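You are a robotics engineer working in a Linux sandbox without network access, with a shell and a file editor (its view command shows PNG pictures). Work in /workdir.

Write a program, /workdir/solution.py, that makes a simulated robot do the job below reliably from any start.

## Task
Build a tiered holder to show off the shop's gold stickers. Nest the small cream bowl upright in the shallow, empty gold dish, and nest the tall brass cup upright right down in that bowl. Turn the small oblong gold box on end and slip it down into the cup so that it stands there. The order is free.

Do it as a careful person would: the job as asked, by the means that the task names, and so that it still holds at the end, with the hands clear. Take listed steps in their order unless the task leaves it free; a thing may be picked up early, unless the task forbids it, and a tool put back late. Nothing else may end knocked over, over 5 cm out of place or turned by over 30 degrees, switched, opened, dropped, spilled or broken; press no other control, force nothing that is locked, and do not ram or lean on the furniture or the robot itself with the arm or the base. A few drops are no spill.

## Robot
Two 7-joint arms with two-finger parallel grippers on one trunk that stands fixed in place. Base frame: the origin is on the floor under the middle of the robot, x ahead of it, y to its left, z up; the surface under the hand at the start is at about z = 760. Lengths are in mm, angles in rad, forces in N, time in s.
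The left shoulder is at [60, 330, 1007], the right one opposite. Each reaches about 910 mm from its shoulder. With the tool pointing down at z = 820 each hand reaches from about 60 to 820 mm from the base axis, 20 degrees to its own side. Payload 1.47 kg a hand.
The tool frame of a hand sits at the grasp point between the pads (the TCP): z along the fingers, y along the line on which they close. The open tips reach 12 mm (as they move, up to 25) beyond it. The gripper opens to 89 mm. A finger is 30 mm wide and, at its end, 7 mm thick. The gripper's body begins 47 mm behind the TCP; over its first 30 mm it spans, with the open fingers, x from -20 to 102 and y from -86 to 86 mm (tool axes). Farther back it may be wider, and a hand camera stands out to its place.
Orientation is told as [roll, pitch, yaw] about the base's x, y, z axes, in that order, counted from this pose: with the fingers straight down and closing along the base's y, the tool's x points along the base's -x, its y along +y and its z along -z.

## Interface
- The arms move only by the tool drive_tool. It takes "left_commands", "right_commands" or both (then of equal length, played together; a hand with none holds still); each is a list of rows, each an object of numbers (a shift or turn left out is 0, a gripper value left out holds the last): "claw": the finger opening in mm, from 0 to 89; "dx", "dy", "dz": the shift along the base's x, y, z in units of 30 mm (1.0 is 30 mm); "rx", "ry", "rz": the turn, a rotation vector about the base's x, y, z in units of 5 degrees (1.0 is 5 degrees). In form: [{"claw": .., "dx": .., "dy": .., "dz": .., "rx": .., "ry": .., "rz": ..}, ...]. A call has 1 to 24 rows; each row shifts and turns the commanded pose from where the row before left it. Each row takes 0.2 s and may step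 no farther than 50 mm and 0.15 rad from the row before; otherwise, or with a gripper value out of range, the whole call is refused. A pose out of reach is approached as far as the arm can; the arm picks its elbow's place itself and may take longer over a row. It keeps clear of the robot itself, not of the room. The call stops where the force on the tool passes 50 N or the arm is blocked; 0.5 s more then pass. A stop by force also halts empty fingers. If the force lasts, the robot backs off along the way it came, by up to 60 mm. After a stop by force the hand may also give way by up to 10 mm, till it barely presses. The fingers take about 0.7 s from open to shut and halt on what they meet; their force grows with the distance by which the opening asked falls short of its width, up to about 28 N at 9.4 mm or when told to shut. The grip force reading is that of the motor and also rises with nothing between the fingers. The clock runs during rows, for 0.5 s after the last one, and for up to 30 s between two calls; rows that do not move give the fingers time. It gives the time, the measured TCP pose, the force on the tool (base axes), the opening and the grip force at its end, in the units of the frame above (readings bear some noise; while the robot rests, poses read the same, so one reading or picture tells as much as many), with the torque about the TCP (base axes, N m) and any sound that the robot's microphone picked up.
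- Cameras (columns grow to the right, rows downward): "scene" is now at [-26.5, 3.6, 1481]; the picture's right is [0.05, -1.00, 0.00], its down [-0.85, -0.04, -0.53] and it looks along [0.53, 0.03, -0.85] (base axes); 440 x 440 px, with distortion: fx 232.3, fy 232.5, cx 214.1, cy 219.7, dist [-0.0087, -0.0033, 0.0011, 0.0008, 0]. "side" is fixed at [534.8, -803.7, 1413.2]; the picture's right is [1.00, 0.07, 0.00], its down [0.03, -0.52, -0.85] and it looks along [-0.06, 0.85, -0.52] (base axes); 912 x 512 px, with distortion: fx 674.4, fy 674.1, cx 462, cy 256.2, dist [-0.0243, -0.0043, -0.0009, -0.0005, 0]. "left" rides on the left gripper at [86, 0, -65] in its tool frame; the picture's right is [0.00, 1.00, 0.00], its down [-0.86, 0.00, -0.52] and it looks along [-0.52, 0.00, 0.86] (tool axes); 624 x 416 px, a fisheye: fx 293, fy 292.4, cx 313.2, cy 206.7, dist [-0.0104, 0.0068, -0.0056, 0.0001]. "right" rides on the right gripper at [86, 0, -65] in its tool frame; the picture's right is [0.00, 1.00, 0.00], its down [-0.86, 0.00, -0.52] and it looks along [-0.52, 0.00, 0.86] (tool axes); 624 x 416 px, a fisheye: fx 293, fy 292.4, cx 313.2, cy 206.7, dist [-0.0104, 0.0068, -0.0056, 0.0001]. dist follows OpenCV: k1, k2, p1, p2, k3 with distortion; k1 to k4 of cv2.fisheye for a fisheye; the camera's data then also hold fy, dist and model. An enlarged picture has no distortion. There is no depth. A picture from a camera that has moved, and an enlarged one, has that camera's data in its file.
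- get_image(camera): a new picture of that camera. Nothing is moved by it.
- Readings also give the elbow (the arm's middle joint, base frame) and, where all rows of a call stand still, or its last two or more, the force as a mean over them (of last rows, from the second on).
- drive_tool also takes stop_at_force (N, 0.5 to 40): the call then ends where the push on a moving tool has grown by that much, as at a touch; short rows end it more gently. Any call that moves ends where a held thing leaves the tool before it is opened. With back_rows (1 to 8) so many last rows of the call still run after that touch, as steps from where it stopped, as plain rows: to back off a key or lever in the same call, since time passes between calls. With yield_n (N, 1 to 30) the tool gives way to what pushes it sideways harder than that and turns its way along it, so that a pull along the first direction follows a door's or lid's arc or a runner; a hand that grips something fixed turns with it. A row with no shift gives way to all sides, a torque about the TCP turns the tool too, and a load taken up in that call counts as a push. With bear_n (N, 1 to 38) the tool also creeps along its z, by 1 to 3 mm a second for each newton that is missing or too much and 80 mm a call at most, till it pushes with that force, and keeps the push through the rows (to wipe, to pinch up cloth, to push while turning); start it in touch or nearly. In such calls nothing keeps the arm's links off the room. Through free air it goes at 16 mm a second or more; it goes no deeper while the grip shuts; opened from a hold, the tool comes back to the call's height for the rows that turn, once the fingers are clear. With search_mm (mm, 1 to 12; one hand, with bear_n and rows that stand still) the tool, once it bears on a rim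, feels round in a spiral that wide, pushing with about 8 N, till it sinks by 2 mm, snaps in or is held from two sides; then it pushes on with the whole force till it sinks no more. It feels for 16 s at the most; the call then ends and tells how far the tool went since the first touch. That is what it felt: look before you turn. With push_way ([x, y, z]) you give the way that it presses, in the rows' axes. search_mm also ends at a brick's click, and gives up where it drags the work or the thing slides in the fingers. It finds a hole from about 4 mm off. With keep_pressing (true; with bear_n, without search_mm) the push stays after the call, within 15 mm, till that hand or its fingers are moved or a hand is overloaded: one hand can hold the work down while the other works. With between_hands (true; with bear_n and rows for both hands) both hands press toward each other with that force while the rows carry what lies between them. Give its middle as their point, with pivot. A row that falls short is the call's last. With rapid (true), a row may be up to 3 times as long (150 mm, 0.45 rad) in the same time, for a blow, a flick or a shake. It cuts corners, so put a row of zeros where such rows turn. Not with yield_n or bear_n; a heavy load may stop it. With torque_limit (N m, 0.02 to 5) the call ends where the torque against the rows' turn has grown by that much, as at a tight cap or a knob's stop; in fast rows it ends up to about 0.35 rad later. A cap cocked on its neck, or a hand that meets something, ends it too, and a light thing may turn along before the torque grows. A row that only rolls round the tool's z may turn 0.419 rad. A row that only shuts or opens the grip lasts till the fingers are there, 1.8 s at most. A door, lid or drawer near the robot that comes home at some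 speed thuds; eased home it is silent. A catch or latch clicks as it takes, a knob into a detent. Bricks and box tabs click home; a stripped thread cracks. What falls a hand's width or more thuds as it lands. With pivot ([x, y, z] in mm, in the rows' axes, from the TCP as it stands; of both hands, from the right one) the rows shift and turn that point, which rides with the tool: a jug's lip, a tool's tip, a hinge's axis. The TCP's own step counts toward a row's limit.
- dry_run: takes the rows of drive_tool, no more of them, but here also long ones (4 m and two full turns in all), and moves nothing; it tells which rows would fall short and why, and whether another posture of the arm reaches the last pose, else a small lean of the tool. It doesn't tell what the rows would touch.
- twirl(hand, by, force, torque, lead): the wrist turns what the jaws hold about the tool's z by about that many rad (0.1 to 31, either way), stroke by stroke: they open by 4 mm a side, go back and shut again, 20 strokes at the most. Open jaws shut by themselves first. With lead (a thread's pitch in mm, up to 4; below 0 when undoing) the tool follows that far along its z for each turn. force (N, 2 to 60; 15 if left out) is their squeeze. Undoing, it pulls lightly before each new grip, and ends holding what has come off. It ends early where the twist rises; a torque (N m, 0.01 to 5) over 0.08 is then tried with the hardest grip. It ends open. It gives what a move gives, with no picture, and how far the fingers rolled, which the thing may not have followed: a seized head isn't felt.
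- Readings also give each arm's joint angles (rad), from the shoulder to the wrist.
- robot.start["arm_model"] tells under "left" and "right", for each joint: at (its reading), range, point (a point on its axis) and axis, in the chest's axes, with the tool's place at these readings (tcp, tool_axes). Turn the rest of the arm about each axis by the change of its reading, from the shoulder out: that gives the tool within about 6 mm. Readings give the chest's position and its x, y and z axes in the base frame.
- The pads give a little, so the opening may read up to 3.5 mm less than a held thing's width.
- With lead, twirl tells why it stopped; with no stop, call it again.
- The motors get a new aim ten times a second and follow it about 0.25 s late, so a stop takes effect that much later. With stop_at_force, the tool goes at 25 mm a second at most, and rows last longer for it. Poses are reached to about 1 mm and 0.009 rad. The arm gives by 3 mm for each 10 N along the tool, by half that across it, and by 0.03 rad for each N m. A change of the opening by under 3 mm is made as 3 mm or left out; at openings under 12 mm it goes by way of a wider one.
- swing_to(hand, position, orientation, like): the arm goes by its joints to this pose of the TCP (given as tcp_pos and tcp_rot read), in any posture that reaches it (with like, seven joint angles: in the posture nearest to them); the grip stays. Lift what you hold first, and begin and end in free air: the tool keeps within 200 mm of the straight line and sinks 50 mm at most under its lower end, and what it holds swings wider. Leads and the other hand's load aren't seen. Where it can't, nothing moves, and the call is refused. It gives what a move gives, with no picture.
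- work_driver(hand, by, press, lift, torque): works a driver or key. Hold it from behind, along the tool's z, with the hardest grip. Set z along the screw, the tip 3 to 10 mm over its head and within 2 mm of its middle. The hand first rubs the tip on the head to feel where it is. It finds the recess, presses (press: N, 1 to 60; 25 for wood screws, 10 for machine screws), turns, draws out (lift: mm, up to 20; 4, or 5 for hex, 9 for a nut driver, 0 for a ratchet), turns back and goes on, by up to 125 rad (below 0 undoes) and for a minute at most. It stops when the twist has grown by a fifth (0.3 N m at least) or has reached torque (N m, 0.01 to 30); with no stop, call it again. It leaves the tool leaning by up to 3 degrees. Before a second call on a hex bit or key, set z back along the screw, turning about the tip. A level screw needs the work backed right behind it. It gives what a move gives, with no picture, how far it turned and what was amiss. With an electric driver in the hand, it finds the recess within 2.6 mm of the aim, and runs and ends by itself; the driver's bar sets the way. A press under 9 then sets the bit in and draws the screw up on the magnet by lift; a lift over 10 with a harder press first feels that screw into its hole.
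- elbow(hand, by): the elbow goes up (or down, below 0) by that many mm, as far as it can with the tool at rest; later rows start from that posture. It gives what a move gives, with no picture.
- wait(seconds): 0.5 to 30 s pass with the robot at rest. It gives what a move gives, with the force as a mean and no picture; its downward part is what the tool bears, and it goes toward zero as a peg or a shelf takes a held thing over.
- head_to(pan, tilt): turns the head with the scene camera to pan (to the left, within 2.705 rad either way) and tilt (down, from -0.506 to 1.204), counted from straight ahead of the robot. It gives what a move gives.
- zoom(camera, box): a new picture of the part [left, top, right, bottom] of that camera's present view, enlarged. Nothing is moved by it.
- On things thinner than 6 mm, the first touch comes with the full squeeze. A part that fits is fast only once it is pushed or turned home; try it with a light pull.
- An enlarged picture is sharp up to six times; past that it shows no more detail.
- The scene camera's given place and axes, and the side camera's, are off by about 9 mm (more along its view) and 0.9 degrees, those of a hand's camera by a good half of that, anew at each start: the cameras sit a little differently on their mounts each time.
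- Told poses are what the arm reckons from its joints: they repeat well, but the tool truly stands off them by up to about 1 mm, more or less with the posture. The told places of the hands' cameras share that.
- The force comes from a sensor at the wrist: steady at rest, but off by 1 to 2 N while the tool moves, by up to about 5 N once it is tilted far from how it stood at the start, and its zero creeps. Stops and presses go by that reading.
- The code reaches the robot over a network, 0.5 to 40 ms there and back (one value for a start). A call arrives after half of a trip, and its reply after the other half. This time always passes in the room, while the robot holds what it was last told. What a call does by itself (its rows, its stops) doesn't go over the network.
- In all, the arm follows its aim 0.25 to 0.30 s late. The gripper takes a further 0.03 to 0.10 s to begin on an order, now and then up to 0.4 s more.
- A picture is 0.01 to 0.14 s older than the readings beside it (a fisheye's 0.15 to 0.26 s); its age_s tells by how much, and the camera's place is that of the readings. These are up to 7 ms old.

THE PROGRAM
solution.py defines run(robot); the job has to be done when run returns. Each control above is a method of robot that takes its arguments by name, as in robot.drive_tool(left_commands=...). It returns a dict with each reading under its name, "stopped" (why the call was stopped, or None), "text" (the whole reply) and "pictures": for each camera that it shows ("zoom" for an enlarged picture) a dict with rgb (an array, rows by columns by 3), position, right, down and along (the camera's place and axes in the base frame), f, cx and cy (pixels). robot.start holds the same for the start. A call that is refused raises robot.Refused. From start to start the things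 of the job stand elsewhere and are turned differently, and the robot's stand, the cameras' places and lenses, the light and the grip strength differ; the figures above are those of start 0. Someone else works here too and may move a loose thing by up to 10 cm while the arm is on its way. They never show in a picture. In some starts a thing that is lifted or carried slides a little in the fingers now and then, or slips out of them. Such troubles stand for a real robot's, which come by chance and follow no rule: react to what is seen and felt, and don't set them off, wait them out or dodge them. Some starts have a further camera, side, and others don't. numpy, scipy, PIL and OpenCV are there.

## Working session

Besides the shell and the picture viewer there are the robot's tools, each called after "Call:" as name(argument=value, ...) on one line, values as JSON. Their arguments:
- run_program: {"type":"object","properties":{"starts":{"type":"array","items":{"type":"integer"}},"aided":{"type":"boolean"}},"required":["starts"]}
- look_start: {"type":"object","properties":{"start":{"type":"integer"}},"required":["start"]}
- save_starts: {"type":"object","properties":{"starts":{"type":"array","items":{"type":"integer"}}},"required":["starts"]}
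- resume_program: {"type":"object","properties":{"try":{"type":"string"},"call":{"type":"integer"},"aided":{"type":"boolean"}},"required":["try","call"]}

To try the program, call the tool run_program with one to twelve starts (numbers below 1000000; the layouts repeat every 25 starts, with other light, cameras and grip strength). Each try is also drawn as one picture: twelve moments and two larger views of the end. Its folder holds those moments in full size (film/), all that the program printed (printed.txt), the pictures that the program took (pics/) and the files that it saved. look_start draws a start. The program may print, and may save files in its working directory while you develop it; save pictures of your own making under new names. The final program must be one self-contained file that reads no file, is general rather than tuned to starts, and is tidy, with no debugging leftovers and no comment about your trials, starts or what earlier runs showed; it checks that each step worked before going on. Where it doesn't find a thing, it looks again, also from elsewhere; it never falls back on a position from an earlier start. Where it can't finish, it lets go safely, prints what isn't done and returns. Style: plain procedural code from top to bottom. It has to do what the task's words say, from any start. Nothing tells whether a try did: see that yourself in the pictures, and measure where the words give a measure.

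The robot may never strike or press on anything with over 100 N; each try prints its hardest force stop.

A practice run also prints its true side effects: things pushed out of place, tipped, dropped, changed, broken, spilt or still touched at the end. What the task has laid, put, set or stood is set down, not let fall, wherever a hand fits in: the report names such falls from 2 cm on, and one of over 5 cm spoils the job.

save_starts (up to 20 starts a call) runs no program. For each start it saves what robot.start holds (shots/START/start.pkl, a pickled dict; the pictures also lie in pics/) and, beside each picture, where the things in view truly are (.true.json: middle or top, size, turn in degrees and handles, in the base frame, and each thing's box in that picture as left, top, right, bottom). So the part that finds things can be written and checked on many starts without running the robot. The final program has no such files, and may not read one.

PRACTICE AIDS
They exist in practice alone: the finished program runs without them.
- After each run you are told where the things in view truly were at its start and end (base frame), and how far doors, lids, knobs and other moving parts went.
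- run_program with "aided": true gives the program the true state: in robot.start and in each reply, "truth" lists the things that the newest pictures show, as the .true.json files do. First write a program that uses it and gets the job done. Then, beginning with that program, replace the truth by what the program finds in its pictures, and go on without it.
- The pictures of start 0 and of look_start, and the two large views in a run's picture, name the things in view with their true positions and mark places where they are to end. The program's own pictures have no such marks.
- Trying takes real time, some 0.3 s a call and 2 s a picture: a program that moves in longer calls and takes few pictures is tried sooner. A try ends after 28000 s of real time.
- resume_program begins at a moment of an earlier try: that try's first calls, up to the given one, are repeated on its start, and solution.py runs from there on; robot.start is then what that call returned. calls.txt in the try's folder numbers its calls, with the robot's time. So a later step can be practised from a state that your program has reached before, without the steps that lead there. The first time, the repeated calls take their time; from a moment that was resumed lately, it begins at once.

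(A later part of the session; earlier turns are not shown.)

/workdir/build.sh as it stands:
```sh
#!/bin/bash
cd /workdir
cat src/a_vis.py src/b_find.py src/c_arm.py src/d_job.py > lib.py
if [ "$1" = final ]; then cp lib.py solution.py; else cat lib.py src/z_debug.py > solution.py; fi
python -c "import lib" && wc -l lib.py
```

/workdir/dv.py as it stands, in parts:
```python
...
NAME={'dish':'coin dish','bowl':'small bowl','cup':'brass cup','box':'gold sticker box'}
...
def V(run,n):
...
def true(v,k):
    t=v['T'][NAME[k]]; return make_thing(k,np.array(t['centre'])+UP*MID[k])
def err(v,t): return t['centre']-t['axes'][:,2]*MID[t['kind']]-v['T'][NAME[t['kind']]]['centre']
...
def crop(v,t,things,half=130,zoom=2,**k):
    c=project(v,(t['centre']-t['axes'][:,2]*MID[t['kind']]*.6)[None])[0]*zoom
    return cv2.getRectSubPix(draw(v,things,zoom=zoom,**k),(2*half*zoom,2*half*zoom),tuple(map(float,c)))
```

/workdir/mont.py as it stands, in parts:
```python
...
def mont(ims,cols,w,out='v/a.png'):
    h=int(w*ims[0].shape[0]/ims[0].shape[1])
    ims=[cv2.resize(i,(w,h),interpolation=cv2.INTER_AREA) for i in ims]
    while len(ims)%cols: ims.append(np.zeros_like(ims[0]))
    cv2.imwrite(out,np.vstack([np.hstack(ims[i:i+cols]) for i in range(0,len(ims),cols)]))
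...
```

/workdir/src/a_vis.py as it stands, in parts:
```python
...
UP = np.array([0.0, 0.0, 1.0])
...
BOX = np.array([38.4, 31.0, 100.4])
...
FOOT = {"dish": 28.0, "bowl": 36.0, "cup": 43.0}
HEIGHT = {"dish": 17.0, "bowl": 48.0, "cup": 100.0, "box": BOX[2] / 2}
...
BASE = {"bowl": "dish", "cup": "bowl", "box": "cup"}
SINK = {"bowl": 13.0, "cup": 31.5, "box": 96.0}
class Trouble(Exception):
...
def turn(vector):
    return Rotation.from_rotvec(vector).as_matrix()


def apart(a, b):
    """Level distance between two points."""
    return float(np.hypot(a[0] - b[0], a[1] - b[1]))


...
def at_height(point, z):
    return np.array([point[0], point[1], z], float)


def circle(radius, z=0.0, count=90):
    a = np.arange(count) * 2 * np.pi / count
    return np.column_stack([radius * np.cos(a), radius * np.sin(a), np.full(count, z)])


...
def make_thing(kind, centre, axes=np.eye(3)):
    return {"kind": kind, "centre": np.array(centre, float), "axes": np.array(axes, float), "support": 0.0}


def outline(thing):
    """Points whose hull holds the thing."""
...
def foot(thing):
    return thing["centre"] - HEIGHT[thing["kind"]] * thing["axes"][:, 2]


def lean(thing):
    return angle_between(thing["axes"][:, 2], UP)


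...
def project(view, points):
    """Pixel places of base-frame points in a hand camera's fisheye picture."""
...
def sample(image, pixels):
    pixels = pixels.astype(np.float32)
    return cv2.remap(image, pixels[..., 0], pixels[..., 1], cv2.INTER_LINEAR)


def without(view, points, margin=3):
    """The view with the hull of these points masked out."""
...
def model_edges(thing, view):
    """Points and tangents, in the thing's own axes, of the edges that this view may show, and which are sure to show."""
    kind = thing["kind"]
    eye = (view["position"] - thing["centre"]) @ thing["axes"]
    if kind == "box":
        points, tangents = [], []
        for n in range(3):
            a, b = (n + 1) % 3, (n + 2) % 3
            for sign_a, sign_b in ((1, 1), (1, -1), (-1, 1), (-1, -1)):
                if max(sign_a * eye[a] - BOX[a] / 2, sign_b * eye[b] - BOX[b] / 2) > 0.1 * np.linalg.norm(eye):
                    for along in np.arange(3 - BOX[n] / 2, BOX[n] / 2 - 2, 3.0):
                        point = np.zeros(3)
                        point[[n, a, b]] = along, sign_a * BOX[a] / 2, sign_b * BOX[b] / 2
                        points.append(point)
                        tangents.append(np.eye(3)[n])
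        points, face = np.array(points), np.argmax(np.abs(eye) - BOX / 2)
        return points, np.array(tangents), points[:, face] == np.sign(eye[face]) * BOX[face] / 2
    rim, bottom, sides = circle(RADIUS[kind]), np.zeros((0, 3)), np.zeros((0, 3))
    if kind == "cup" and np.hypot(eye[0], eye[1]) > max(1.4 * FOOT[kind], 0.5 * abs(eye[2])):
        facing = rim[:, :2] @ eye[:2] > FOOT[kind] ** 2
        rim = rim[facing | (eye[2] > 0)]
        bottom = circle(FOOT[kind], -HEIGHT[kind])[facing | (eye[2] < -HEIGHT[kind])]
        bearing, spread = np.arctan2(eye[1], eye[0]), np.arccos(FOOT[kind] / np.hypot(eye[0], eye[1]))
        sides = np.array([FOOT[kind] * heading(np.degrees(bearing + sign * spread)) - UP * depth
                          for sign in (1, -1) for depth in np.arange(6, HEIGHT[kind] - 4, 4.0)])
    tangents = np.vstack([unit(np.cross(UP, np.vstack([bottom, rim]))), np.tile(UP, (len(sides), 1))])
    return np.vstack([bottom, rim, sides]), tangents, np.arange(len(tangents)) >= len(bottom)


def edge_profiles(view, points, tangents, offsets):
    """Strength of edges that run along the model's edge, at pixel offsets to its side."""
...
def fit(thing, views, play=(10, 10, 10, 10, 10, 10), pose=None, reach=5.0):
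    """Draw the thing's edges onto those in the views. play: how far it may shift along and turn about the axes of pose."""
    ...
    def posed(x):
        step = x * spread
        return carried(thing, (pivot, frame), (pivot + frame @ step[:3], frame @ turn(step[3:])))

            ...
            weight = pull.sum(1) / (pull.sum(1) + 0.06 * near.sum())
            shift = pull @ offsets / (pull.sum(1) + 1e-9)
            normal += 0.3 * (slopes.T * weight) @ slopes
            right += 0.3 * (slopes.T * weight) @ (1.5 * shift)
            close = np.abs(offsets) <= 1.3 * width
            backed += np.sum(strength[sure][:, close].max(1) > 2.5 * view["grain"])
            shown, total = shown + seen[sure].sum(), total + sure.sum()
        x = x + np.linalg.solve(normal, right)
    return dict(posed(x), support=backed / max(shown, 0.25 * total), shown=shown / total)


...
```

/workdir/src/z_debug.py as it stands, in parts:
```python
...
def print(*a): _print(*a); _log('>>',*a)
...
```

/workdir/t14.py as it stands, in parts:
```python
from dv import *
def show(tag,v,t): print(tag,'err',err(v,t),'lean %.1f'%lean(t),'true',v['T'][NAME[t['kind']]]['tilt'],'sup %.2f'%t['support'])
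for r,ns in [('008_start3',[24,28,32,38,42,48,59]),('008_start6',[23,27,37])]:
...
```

View /workdir/v/a.png

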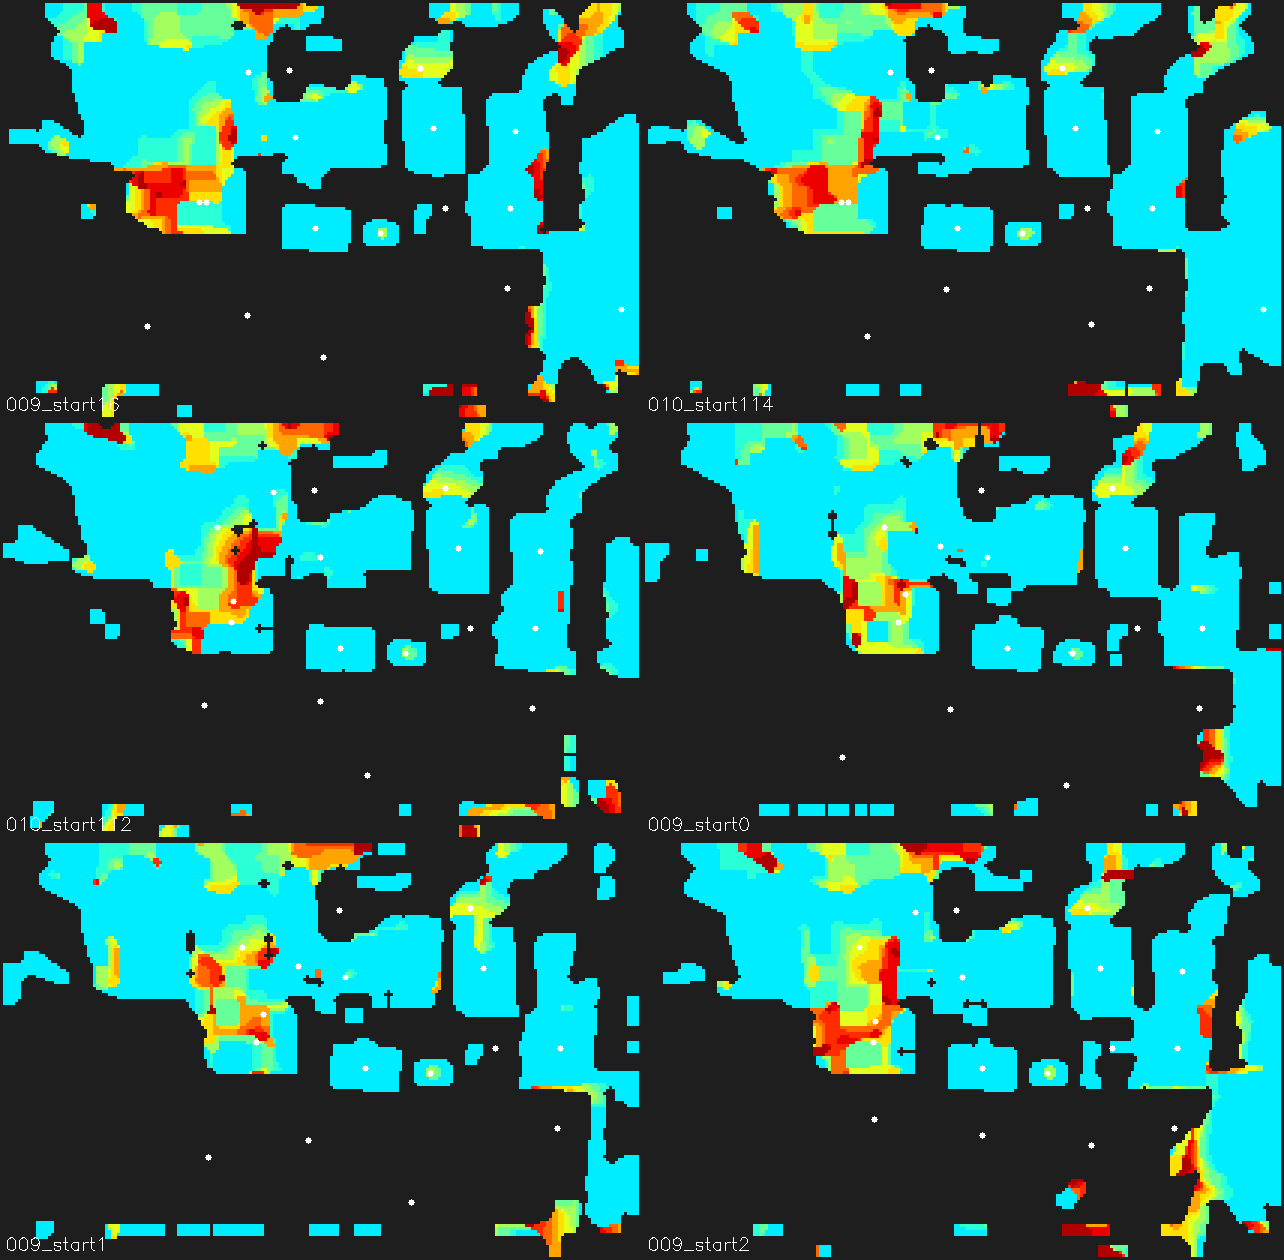

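```bash
cd /workdir && python - <<'E'
import re
s=open('src/a_vis.py').read()
s=s.replace('''        points, face = np.array(points), np.argmax(np.abs(eye) - BOX / 2)
        return points, np.array(tangents), points[:, face] == np.sign(eye[face]) * BOX[face] / 2
''','''        points, tangents, face = np.array(points), np.array(tangents), np.argmax(np.abs(eye) - BOX / 2)
        if thing.get("sunk"):
            top = points[:, 2] == BOX[2] / 2
            return points[top], tangents[top], np.ones(top.sum(), bool)
        return points, tangents, points[:, face] == np.sign(eye[face]) * BOX[face] / 2
''')
s=s.replace('''    return dict(posed(x), support=backed / max(shown, 0.25 * total), shown=shown / total)''','''    return dict(posed(x), support=backed / max(shown, 0.25 * total), shown=shown / total, nb=backed, ns=shown)''')
open('src/a_vis.py','w').write(s)
E
./build.sh; cat > t19.py <<'E'
from dv import *
ims=[]
for d in sorted(glob.glob('runs/010_*')):
    run=d[5:]
    L=open(d+'/log.txt').read().split('\n')
    pairs=[]
    for l in L:
        m=re.search(r'recognise \[(\d+), (\d+)\] ',l)
        if m: pairs.append((int(m[1]),int(m[2])))
    for a,b in pairs:
        vs=[V(run,a),V(run,b)]; T=vs[0]['T']; T.update(vs[1]['T'])
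        mid=vs[0]['position']+vs[0]['axes'][:,2]*230
        c={k:np.array(T[NAME[k]]['centre']) for k in NAME if NAME[k] in T}
        near=[k for k in c if apart(c[k],mid)<70]
        if not near: continue
        top=max(near,key=lambda k:c[k][2])
        if top=='dish' or (top=='box' and len(near)==1): continue
        if top=='box':
            g=dict(make_thing('box',c['box']+[2,2,0]),sunk=True)
            g=max([fit(dict(g,axes=turn(UP*np.radians(y))),vs) for y in range(0,180,20)],key=lambda t:t['support'])
        else: g=fit(true(vs[0],top),vs)
        out=f"{run} {a} {top} err {err(vs[0],g)} lean {lean(g):.1f} sup {g['support']:.2f}"
        k=top; things=[]
        while k in BASE:
            vs=[without(v,outline(g),3) for v in vs]
            g=fit(make_thing(BASE[k],foot(g)*0+at_height(g['centre'],foot(g)[2]+SINK[k])),vs,(6,6,1.5,1,1,1))
            k=BASE[k]; things.append(g)
            out+=f" | {k} {'+' if k in near else '-'} {g['nb']}/{g['ns']} {err(vs[0],g) if k in near else ''}"
        print(out)
        if top=='bowl': ims.append(crop(vs[1],things[0],things,half=70,zoom=2,every=3))
mont(ims[:16],4,280)
E
python t19.py
```

```text
1019 lib.py
010_start104 17 bowl err [-0.4 -0.7  1.5] lean 1.3 sup 1.00 | dish - 15.0/39 
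010_start104 21 bowl err [ 0.3 -0.5  1.9] lean 1.0 sup 1.00 | dish + 32.0/32 [-0.1 -1.5  1.8]
010_start104 23 cup err [ 0.1 -0.9 -1.6] lean 1.3 sup 0.92 | bowl - 11.0/100  | dish - 11.0/36 
010_start104 28 cup err [ 4.7 -1.1  0.1] lean 3.8 sup 0.96 | bowl - 13.0/75  | dish - 14.0/33 
010_start104 32 cup err [4.4 0.9 0.2] lean 4.4 sup 0.93 | bowl + 76.0/76 [ 1.9 -0.8  0.7] | dish + 22.0/29 [1.1 0.3 0.3]
010_start104 42 box err [-1.9  0.1  0.7] lean 2.6 sup 0.98 | cup + 193.0/203 [2.9 0.7 0.7] | bowl + 74.0/74 [1.1 0.2 0.9] | dish + 29.0/32 [ 0.  -0.5  0.7]
010_start108 17 bowl err [-0.5 -0.9  2.6] lean 1.2 sup 1.00 | dish - 8.0/59 
010_start108 22 bowl err [ 0.  -1.7  3.1] lean 1.1 sup 1.00 | dish - 5.0/35 
010_start108 28 bowl err [ 0.1 -1.2  3. ] lean 1.4 sup 1.00 | dish + 36.0/38 [ 0.2 -0.3  2.6]
010_start108 30 cup err [ 1.1  1.2 -1.5] lean 0.5 sup 0.84 | bowl - 2.0/76  | dish - 0.0/56 
010_start108 34 cup err [ 3.9  1.2 -0.7] lean 3.4 sup 0.95 | bowl + 63.0/63 [ 0.6 -0.7  1.3] | dish + 25.0/25 [0.7 0.2 1.1]
010_start108 44 box err [-1.4  0.7 -0.2] lean 2.1 sup 1.00 | cup + 199.0/205 [ 4.   0.7 -0.3] | bowl + 78.0/78 [2.2 0.3 0.7] | dish + 28.0/33 [1.4 1.6 0.6]
010_start110 17 bowl err [ 0.1 -0.4  2.5] lean 2.3 sup 1.00 | dish - 29.0/56 
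010_start110 22 bowl err [0.2 0.1 2.3] lean 2.4 sup 1.00 | dish - 32.0/60 
010_start110 27 bowl err [-0.2 -0.4  2.7] lean 1.8 sup 1.00 | dish + 34.0/34 [ 1.2 -1.9  2.4]
010_start110 29 cup err [ 1.1  1.  -1.7] lean 0.7 sup 0.99 | bowl - 15.0/99  | dish - 1.0/33 
010_start110 33 cup err [ 2.8  0.3 -0.4] lean 4.9 sup 0.99 | bowl + 74.0/74 [1.6 0.6 0.5] | dish + 29.0/32 [2.9 0.4 0.2]
010_start110 44 box err [ 0.6 -1.3  0.2] lean 2.4 sup 1.00 | cup + 203.0/203 [ 0.4 -0.1 -1.1] | bowl + 78.0/78 [ 1.7  0.6 -0.3] | dish + 28.0/32 [ 2.2  0.1 -0.7]
010_start110 46 box err [-0.  -2.1 -0.3] lean 2.8 sup 1.00 | cup + 205.0/206 [ 1.  -0.5 -0.2] | bowl + 40.0/40 [-0.3  2.1  1.4] | dish + 30.0/33 [1.1 2.2 1.2]
010_start111 17 bowl err [ 0.6 -1.5  1.9] lean 0.9 sup 0.98 | dish - 10.0/39 
010_start111 21 bowl err [-0.1 -1.1  3. ] lean 1.7 sup 0.97 | dish + 28.0/33 [-1.  -2.4  3. ]
010_start111 23 cup err [ 0.2 -0.8 -1.7] lean 0.9 sup 1.00 | bowl - 0.0/77  | dish - 4.0/29 
010_start111 27 cup err [ 0.7  0.4 -0.8] lean 2.0 sup 0.97 | bowl + 81.0/81 [ 0.6  0.9 -0.2] | dish + 29.0/30 [ 0.3  0.3 -0.5]
010_start111 37 box err [ 0.8 -1.8 -0.1] lean 3.3 sup 0.99 | cup + 201.0/203 [-0.1  0.2 -0.9] | bowl + 80.0/80 [ 0.4  0.6 -0.1] | dish + 33.0/33 [ 0.2  0.1 -0.4]
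010_start112 17 bowl err [ 0.1 -1.2  1.5] lean 1.4 sup 1.00 | dish - 17.0/37 
010_start112 22 bowl err [-0.4 -0.8  1. ] lean 2.5 sup 1.00 | dish - 28.0/78 
010_start112 26 bowl err [ 0.2 -1.4  1.2] lean 1.7 sup 0.99 | dish + 32.0/32 [ 1.8 -0.9  1. ]
010_start112 28 cup err [ 0.6  0.  -1.4] lean 0.8 sup 0.99 | bowl - 0.0/85  | dish - 0.0/37 
010_start112 32 cup err [ 1.1  0.2 -1.2] lean 2.1 sup 0.98 | bowl + 63.0/63 [-0.1 -1.9 -0.4] | dish + 26.0/33 [ 0.8 -1.3 -0.5]
010_start112 43 box err [-1.6 -2.2 -0.8] lean 2.6 sup 0.99 | cup + 202.0/204 [ 0.4 -0.5 -0.6] | bowl + 37.0/37 [1.2 1.  0.3] | dish + 27.0/32 [ 2.7 -1.5  0.3]
010_start112 46 box err [ 0.6 -1.4  0.3] lean 3.2 sup 0.99 | cup + 207.0/210 [-0.  -0.7 -0.4] | bowl + 76.0/76 [1.2 0.7 0.5] | dish + 29.0/32 [ 2.1 -1.7  0.4]
010_start112 49 box err [-1.   2.8  0.5] lean 2.1 sup 1.00 | cup + 198.0/207 [ 0.2  0.2 -0.6] | bowl + 58.0/58 [0.2 2.5 0.2] | dish + 24.0/31 [2.4 0.1 0.1]
010_start112 52 box err [-1.3  3.6 -0.5] lean 4.7 sup 1.00 | cup + 196.0/205 [-0.4  0.5 -0.8] | bowl + 33.0/42 [-2.5  3.3  0.3] | dish + 27.0/27 [-2.3  2.6  0.1]
010_start113 17 bowl err [-0.1 -0.7  2.2] lean 2.8 sup 1.00 | dish - 27.0/37 
010_start113 21 bowl err [ 0.7 -0.9  2.9] lean 2.4 sup 1.00 | dish + 32.0/33 [-0.3  0.2  2.3]
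010_start113 23 cup err [ 0.7 -0.1 -0.4] lean 1.3 sup 0.99 | bowl - 14.0/58  | dish - 19.0/38 
010_start113 27 cup err [1.5 2.3 0.8] lean 3.8 sup 0.97 | bowl + 59.0/59 [-2.6 -1.3  2.4] | dish + 27.0/31 [-1.6  2.   2.1]
010_start113 38 box err [-1.5 -0.6  0.8] lean 1.1 sup 1.00 | cup + 199.0/203 [1.8 1.3 0.9] | bowl + 76.0/76 [-0.6  0.8  2.2] | dish + 31.0/34 [-0.5  2.6  2. ]
010_start114 17 bowl err [-0.4 -0.7  1.3] lean 1.1 sup 1.00 | dish - 11.0/36 
010_start114 21 bowl err [-0.1 -0.7  2.2] lean 1.4 sup 1.00 | dish + 34.0/34 [ 0.5 -0.1  1.8]
010_start114 23 cup err [ 0.4 -0.3 -0.9] lean 0.7 sup 0.98 | bowl - 0.0/74  | dish - 1.0/64 
010_start114 27 cup err [1.3 1.5 0.4] lean 3.2 sup 0.97 | bowl + 34.0/34 [0.7 1.  1.4] | dish + 21.0/30 [2.4 1.7 1.1]
010_start114 37 box err [-0.1 -1.6  0.8] lean 2.1 sup 0.95 | cup + 201.0/205 [2.2 1.2 0.4] | bowl + 68.0/68 [0.9 0.4 1.5] | dish + 30.0/33 [1.8 0.9 1.3]
010_start114 39 box err [ 0.8 -2.   0.2] lean 2.9 sup 0.99 | cup + 207.0/209 [ 0.7 -0.9  0.3] | bowl + 40.0/41 [-1.1  0.7  0.9] | dish + 32.0/33 [-0.8  1.2  0.8]
010_start115 17 bowl err [-0.5  0.2  1.5] lean 1.9 sup 1.00 | dish - 30.0/64 
010_start115 21 bowl err [-0.2  0.3  1.9] lean 2.1 sup 0.98 | dish + 32.0/33 [ 1.  -0.8  1.6]
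010_start115 23 cup err [-0.   0.6 -1.6] lean 0.7 sup 0.93 | bowl - 6.0/87  | dish - 1.0/40 
010_start115 27 cup err [ 2.2  0.4 -0. ] lean 4.1 sup 0.97 | bowl + 78.0/78 [0.4 0.3 1. ] | dish + 29.0/32 [1.5 0.2 0.7]
010_start115 38 box err [-0.7 -1.8  0.2] lean 2.2 sup 0.95 | cup + 202.0/204 [ 0.2 -0.1 -0.6] | bowl + 81.0/81 [ 0.4  0.6 -0.1] | dish + 30.0/32 [ 0.4  0.2 -0.5]
010_start115 40 box err [-0.1 -1.8 -0.3] lean 2.7 sup 0.95 | cup + 204.0/208 [ 0.  -0.4 -0.3] | bowl + 41.0/41 [-1.9  1.3  1. ] | dish + 28.0/31 [-0.4  0.8  0.9]
```

View /workdir/v/a.png

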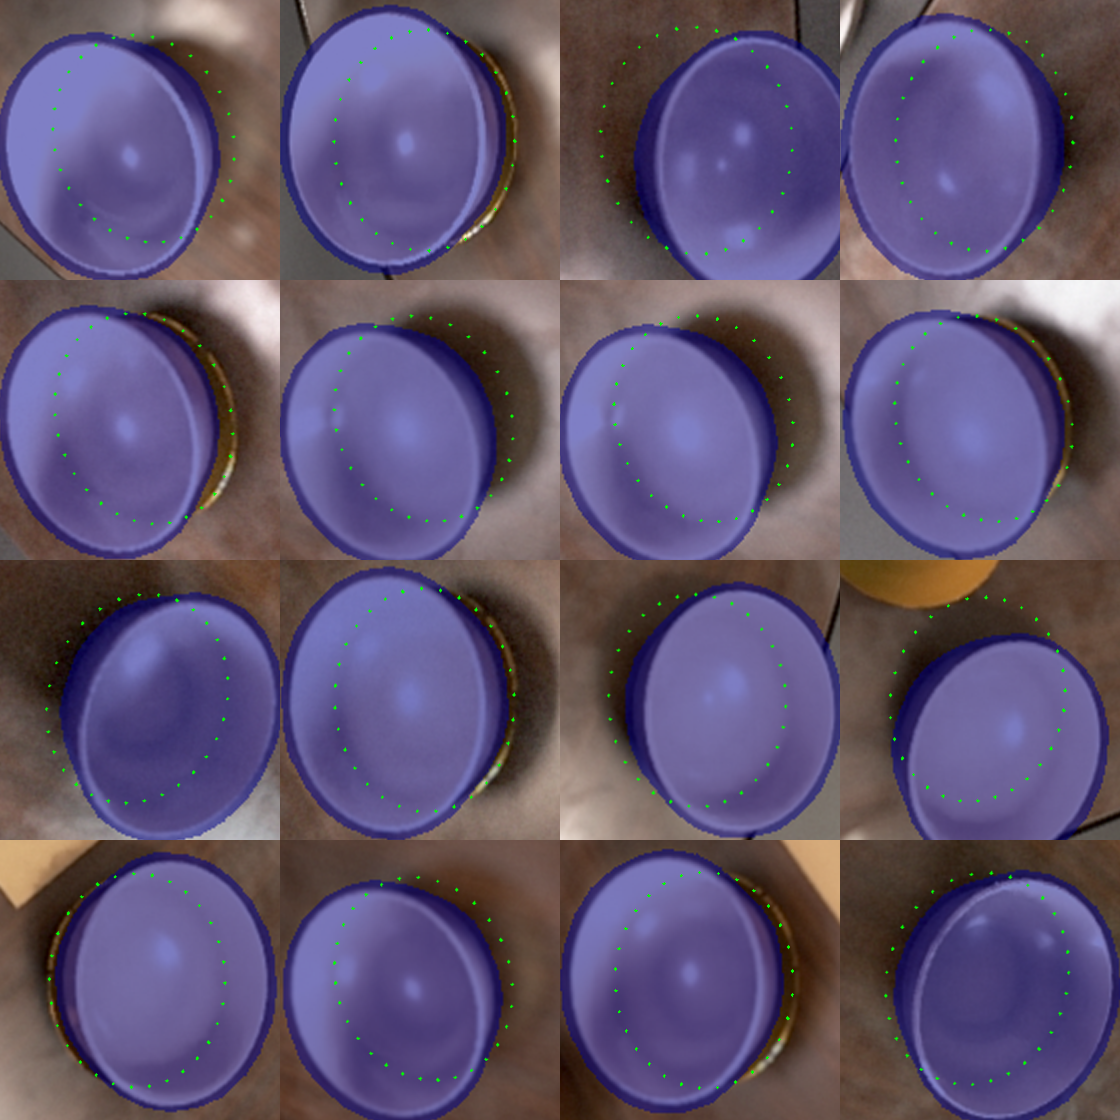

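```bash
cd /workdir && python - <<'E'
s=open('src/a_vis.py').read()
s=s.replace('''        bottom = circle(FOOT[kind], -HEIGHT[kind])[facing | (eye[2] < -HEIGHT[kind])]
''','''        bottom = circle(FOOT[kind], -HEIGHT[kind])[(facing | (eye[2] < -HEIGHT[kind])) & (not thing.get("sunk"))]
''')
s=s.replace('''for depth in np.arange(6, HEIGHT[kind] - 4, 4.0)])''','''for depth in np.arange(6, 60 if thing.get("sunk") else 96, 4.0)])''')
open('src/a_vis.py','w').write(s)
E
./build.sh; cat > t20.py <<'E'
from dv import *
for d in sorted(glob.glob('runs/010_*')):
    run=d[5:]
    L=open(d+'/log.txt').read().split('\n')
    pairs=[(int(m[1]),int(m[2])) for l in L if (m:=re.search(r'recognise \[(\d+), (\d+)\] ',l))]
    for a,b in pairs:
        vs=[V(run,a),V(run,b)]; T=vs[0]['T']; T.update(vs[1]['T'])
        mid=vs[0]['position']+vs[0]['axes'][:,2]*230
        c={k:np.array(T[NAME[k]]['centre']) for k in NAME if NAME[k] in T}
        near=[k for k in c if apart(c[k],mid)<70]
        if not near: continue
        top=max(near,key=lambda k:c[k][2])
        if top=='cup' and len(near)>1:
            g=fit(dict(true(vs[0],top),sunk=True),vs); print(run,a,'cup',err(vs[0],g),'lean %.1f'%lean(g),g['axes'][:2,2]*57,T[NAME[top]].get('tilt'),'sup %.2f'%g['support'])
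        if 'bowl' not in near: continue
        for k in near:
            if k!='dish': vs=[without(v,outline(true(v,k) if k!='box' else true(v,'cup')),3) for v in vs]
        b=true(vs[0],'bowl')
        g=fit(make_thing('dish',b['centre']-35*UP),vs,(6,6,1.5,1,1,1))
        S=[];W=[]
        for v in vs:
            p,t,_=model_edges(g,v); px,n,st,seen=edge_profiles(v,g['centre']+p,t,np.arange(-2,2.1,.5))
            S+=list(st[seen].max(1)); 
            c=sample(v['log'],project(v,g['centre']+p*0.97)[:,None])[:,0][seen]; W+=list(c[:,0]-c[:,2])
        print('   ',run,a,'+' if 'dish' in near else '-','%.2f'%(g['nb']/g['ns']),'med %.3f /grain %.1f warm %.2f'%(np.median(S),np.median(S)/vs[1]['grain'],np.median(W)))
E
python t20.py > o.txt; grep cup o.txt; grep -v cup o.txt | awk '{print $3,$4,$6,$8,$10}' | sort | column -c 200
```

```text
1019 lib.py
010_start104 32 cup [3.5 0.1 0.2] lean 3.9 [-3.3  1.9] 2 sup 0.92
010_start108 34 cup [ 2.3  0.1 -1.2] lean 1.9 [-1.4  1.3] 2 sup 0.96
010_start110 33 cup [ 1.2  0.6 -1.1] lean 3.4 [-2.8 -1.8] 3 sup 0.99
010_start111 27 cup [ 0.5  0.3 -0.8] lean 1.8 [-1.6  0.9] 1 sup 0.97
010_start112 32 cup [ 0.1 -0.4 -1.2] lean 1.1 [-0.8  0.8] 2 sup 0.99
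010_start113 27 cup [0.7 1.9 0.7] lean 2.8 [-2.6 -0.9] 2 sup 0.98
010_start114 27 cup [0.6 0.8 0.3] lean 2.0 [-1.8 -0.7] 1 sup 0.97
010_start115 27 cup [ 1.3  0.  -0.2] lean 3.1 [-3.1 -0. ] 2 sup 0.96bash: column: command not found
```

```bash
cd /workdir && grep -v cup o.txt | awk '{print $3,$4,$6,$8,$10}' | sort | paste - - - -
```

```text
+ 0.75 0.273 8.7 1.05	+ 0.77 0.541 17.4 1.04	+ 0.78 0.191 6.3 1.11	+ 0.81 0.303 7.2 0.86
+ 0.84 0.261 6.6 0.89	+ 0.85 0.582 19.4 1.15	+ 0.86 0.354 12.7 0.83	+ 0.88 0.349 9.7 1.06
+ 0.88 0.397 13.0 1.08	+ 0.88 0.669 18.6 0.91	+ 0.91 0.315 7.9 1.03	+ 0.91 0.551 13.0 0.96
+ 0.91 0.578 18.8 1.03	+ 0.92 0.485 17.5 1.08	+ 0.94 0.375 14.2 0.98	+ 0.94 0.454 12.7 1.17
+ 0.94 0.462 13.7 1.22	+ 0.94 0.561 15.3 0.97	+ 0.94 0.631 23.1 1.01	+ 0.94 0.688 17.9 1.09
+ 0.97 0.484 23.4 1.05	+ 0.97 0.578 23.0 1.10	+ 0.97 0.811 30.7 0.99	+ 1.00 0.277 12.0 1.13
+ 1.00 0.427 12.3 1.01	+ 1.00 0.446 20.9 0.93	+ 1.00 0.480 22.7 1.15	+ 1.00 0.486 20.8 1.15
+ 1.00 0.545 14.4 0.99	+ 1.00 0.563 29.0 1.38	- 0.07 0.016 0.5 0.53	- 0.19 0.000 0.0 0.42
- 0.25 0.038 1.7 0.62	- 0.28 0.024 0.9 0.57	- 0.33 0.043 2.3 0.54	- 0.33 0.048 2.0 0.57
- 0.37 0.042 1.6 0.53	- 0.45 0.047 2.5 0.54	- 0.46 0.048 2.7 0.52	- 0.48 0.042 2.6 0.56
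- 0.68 0.059 3.9 0.73			
```

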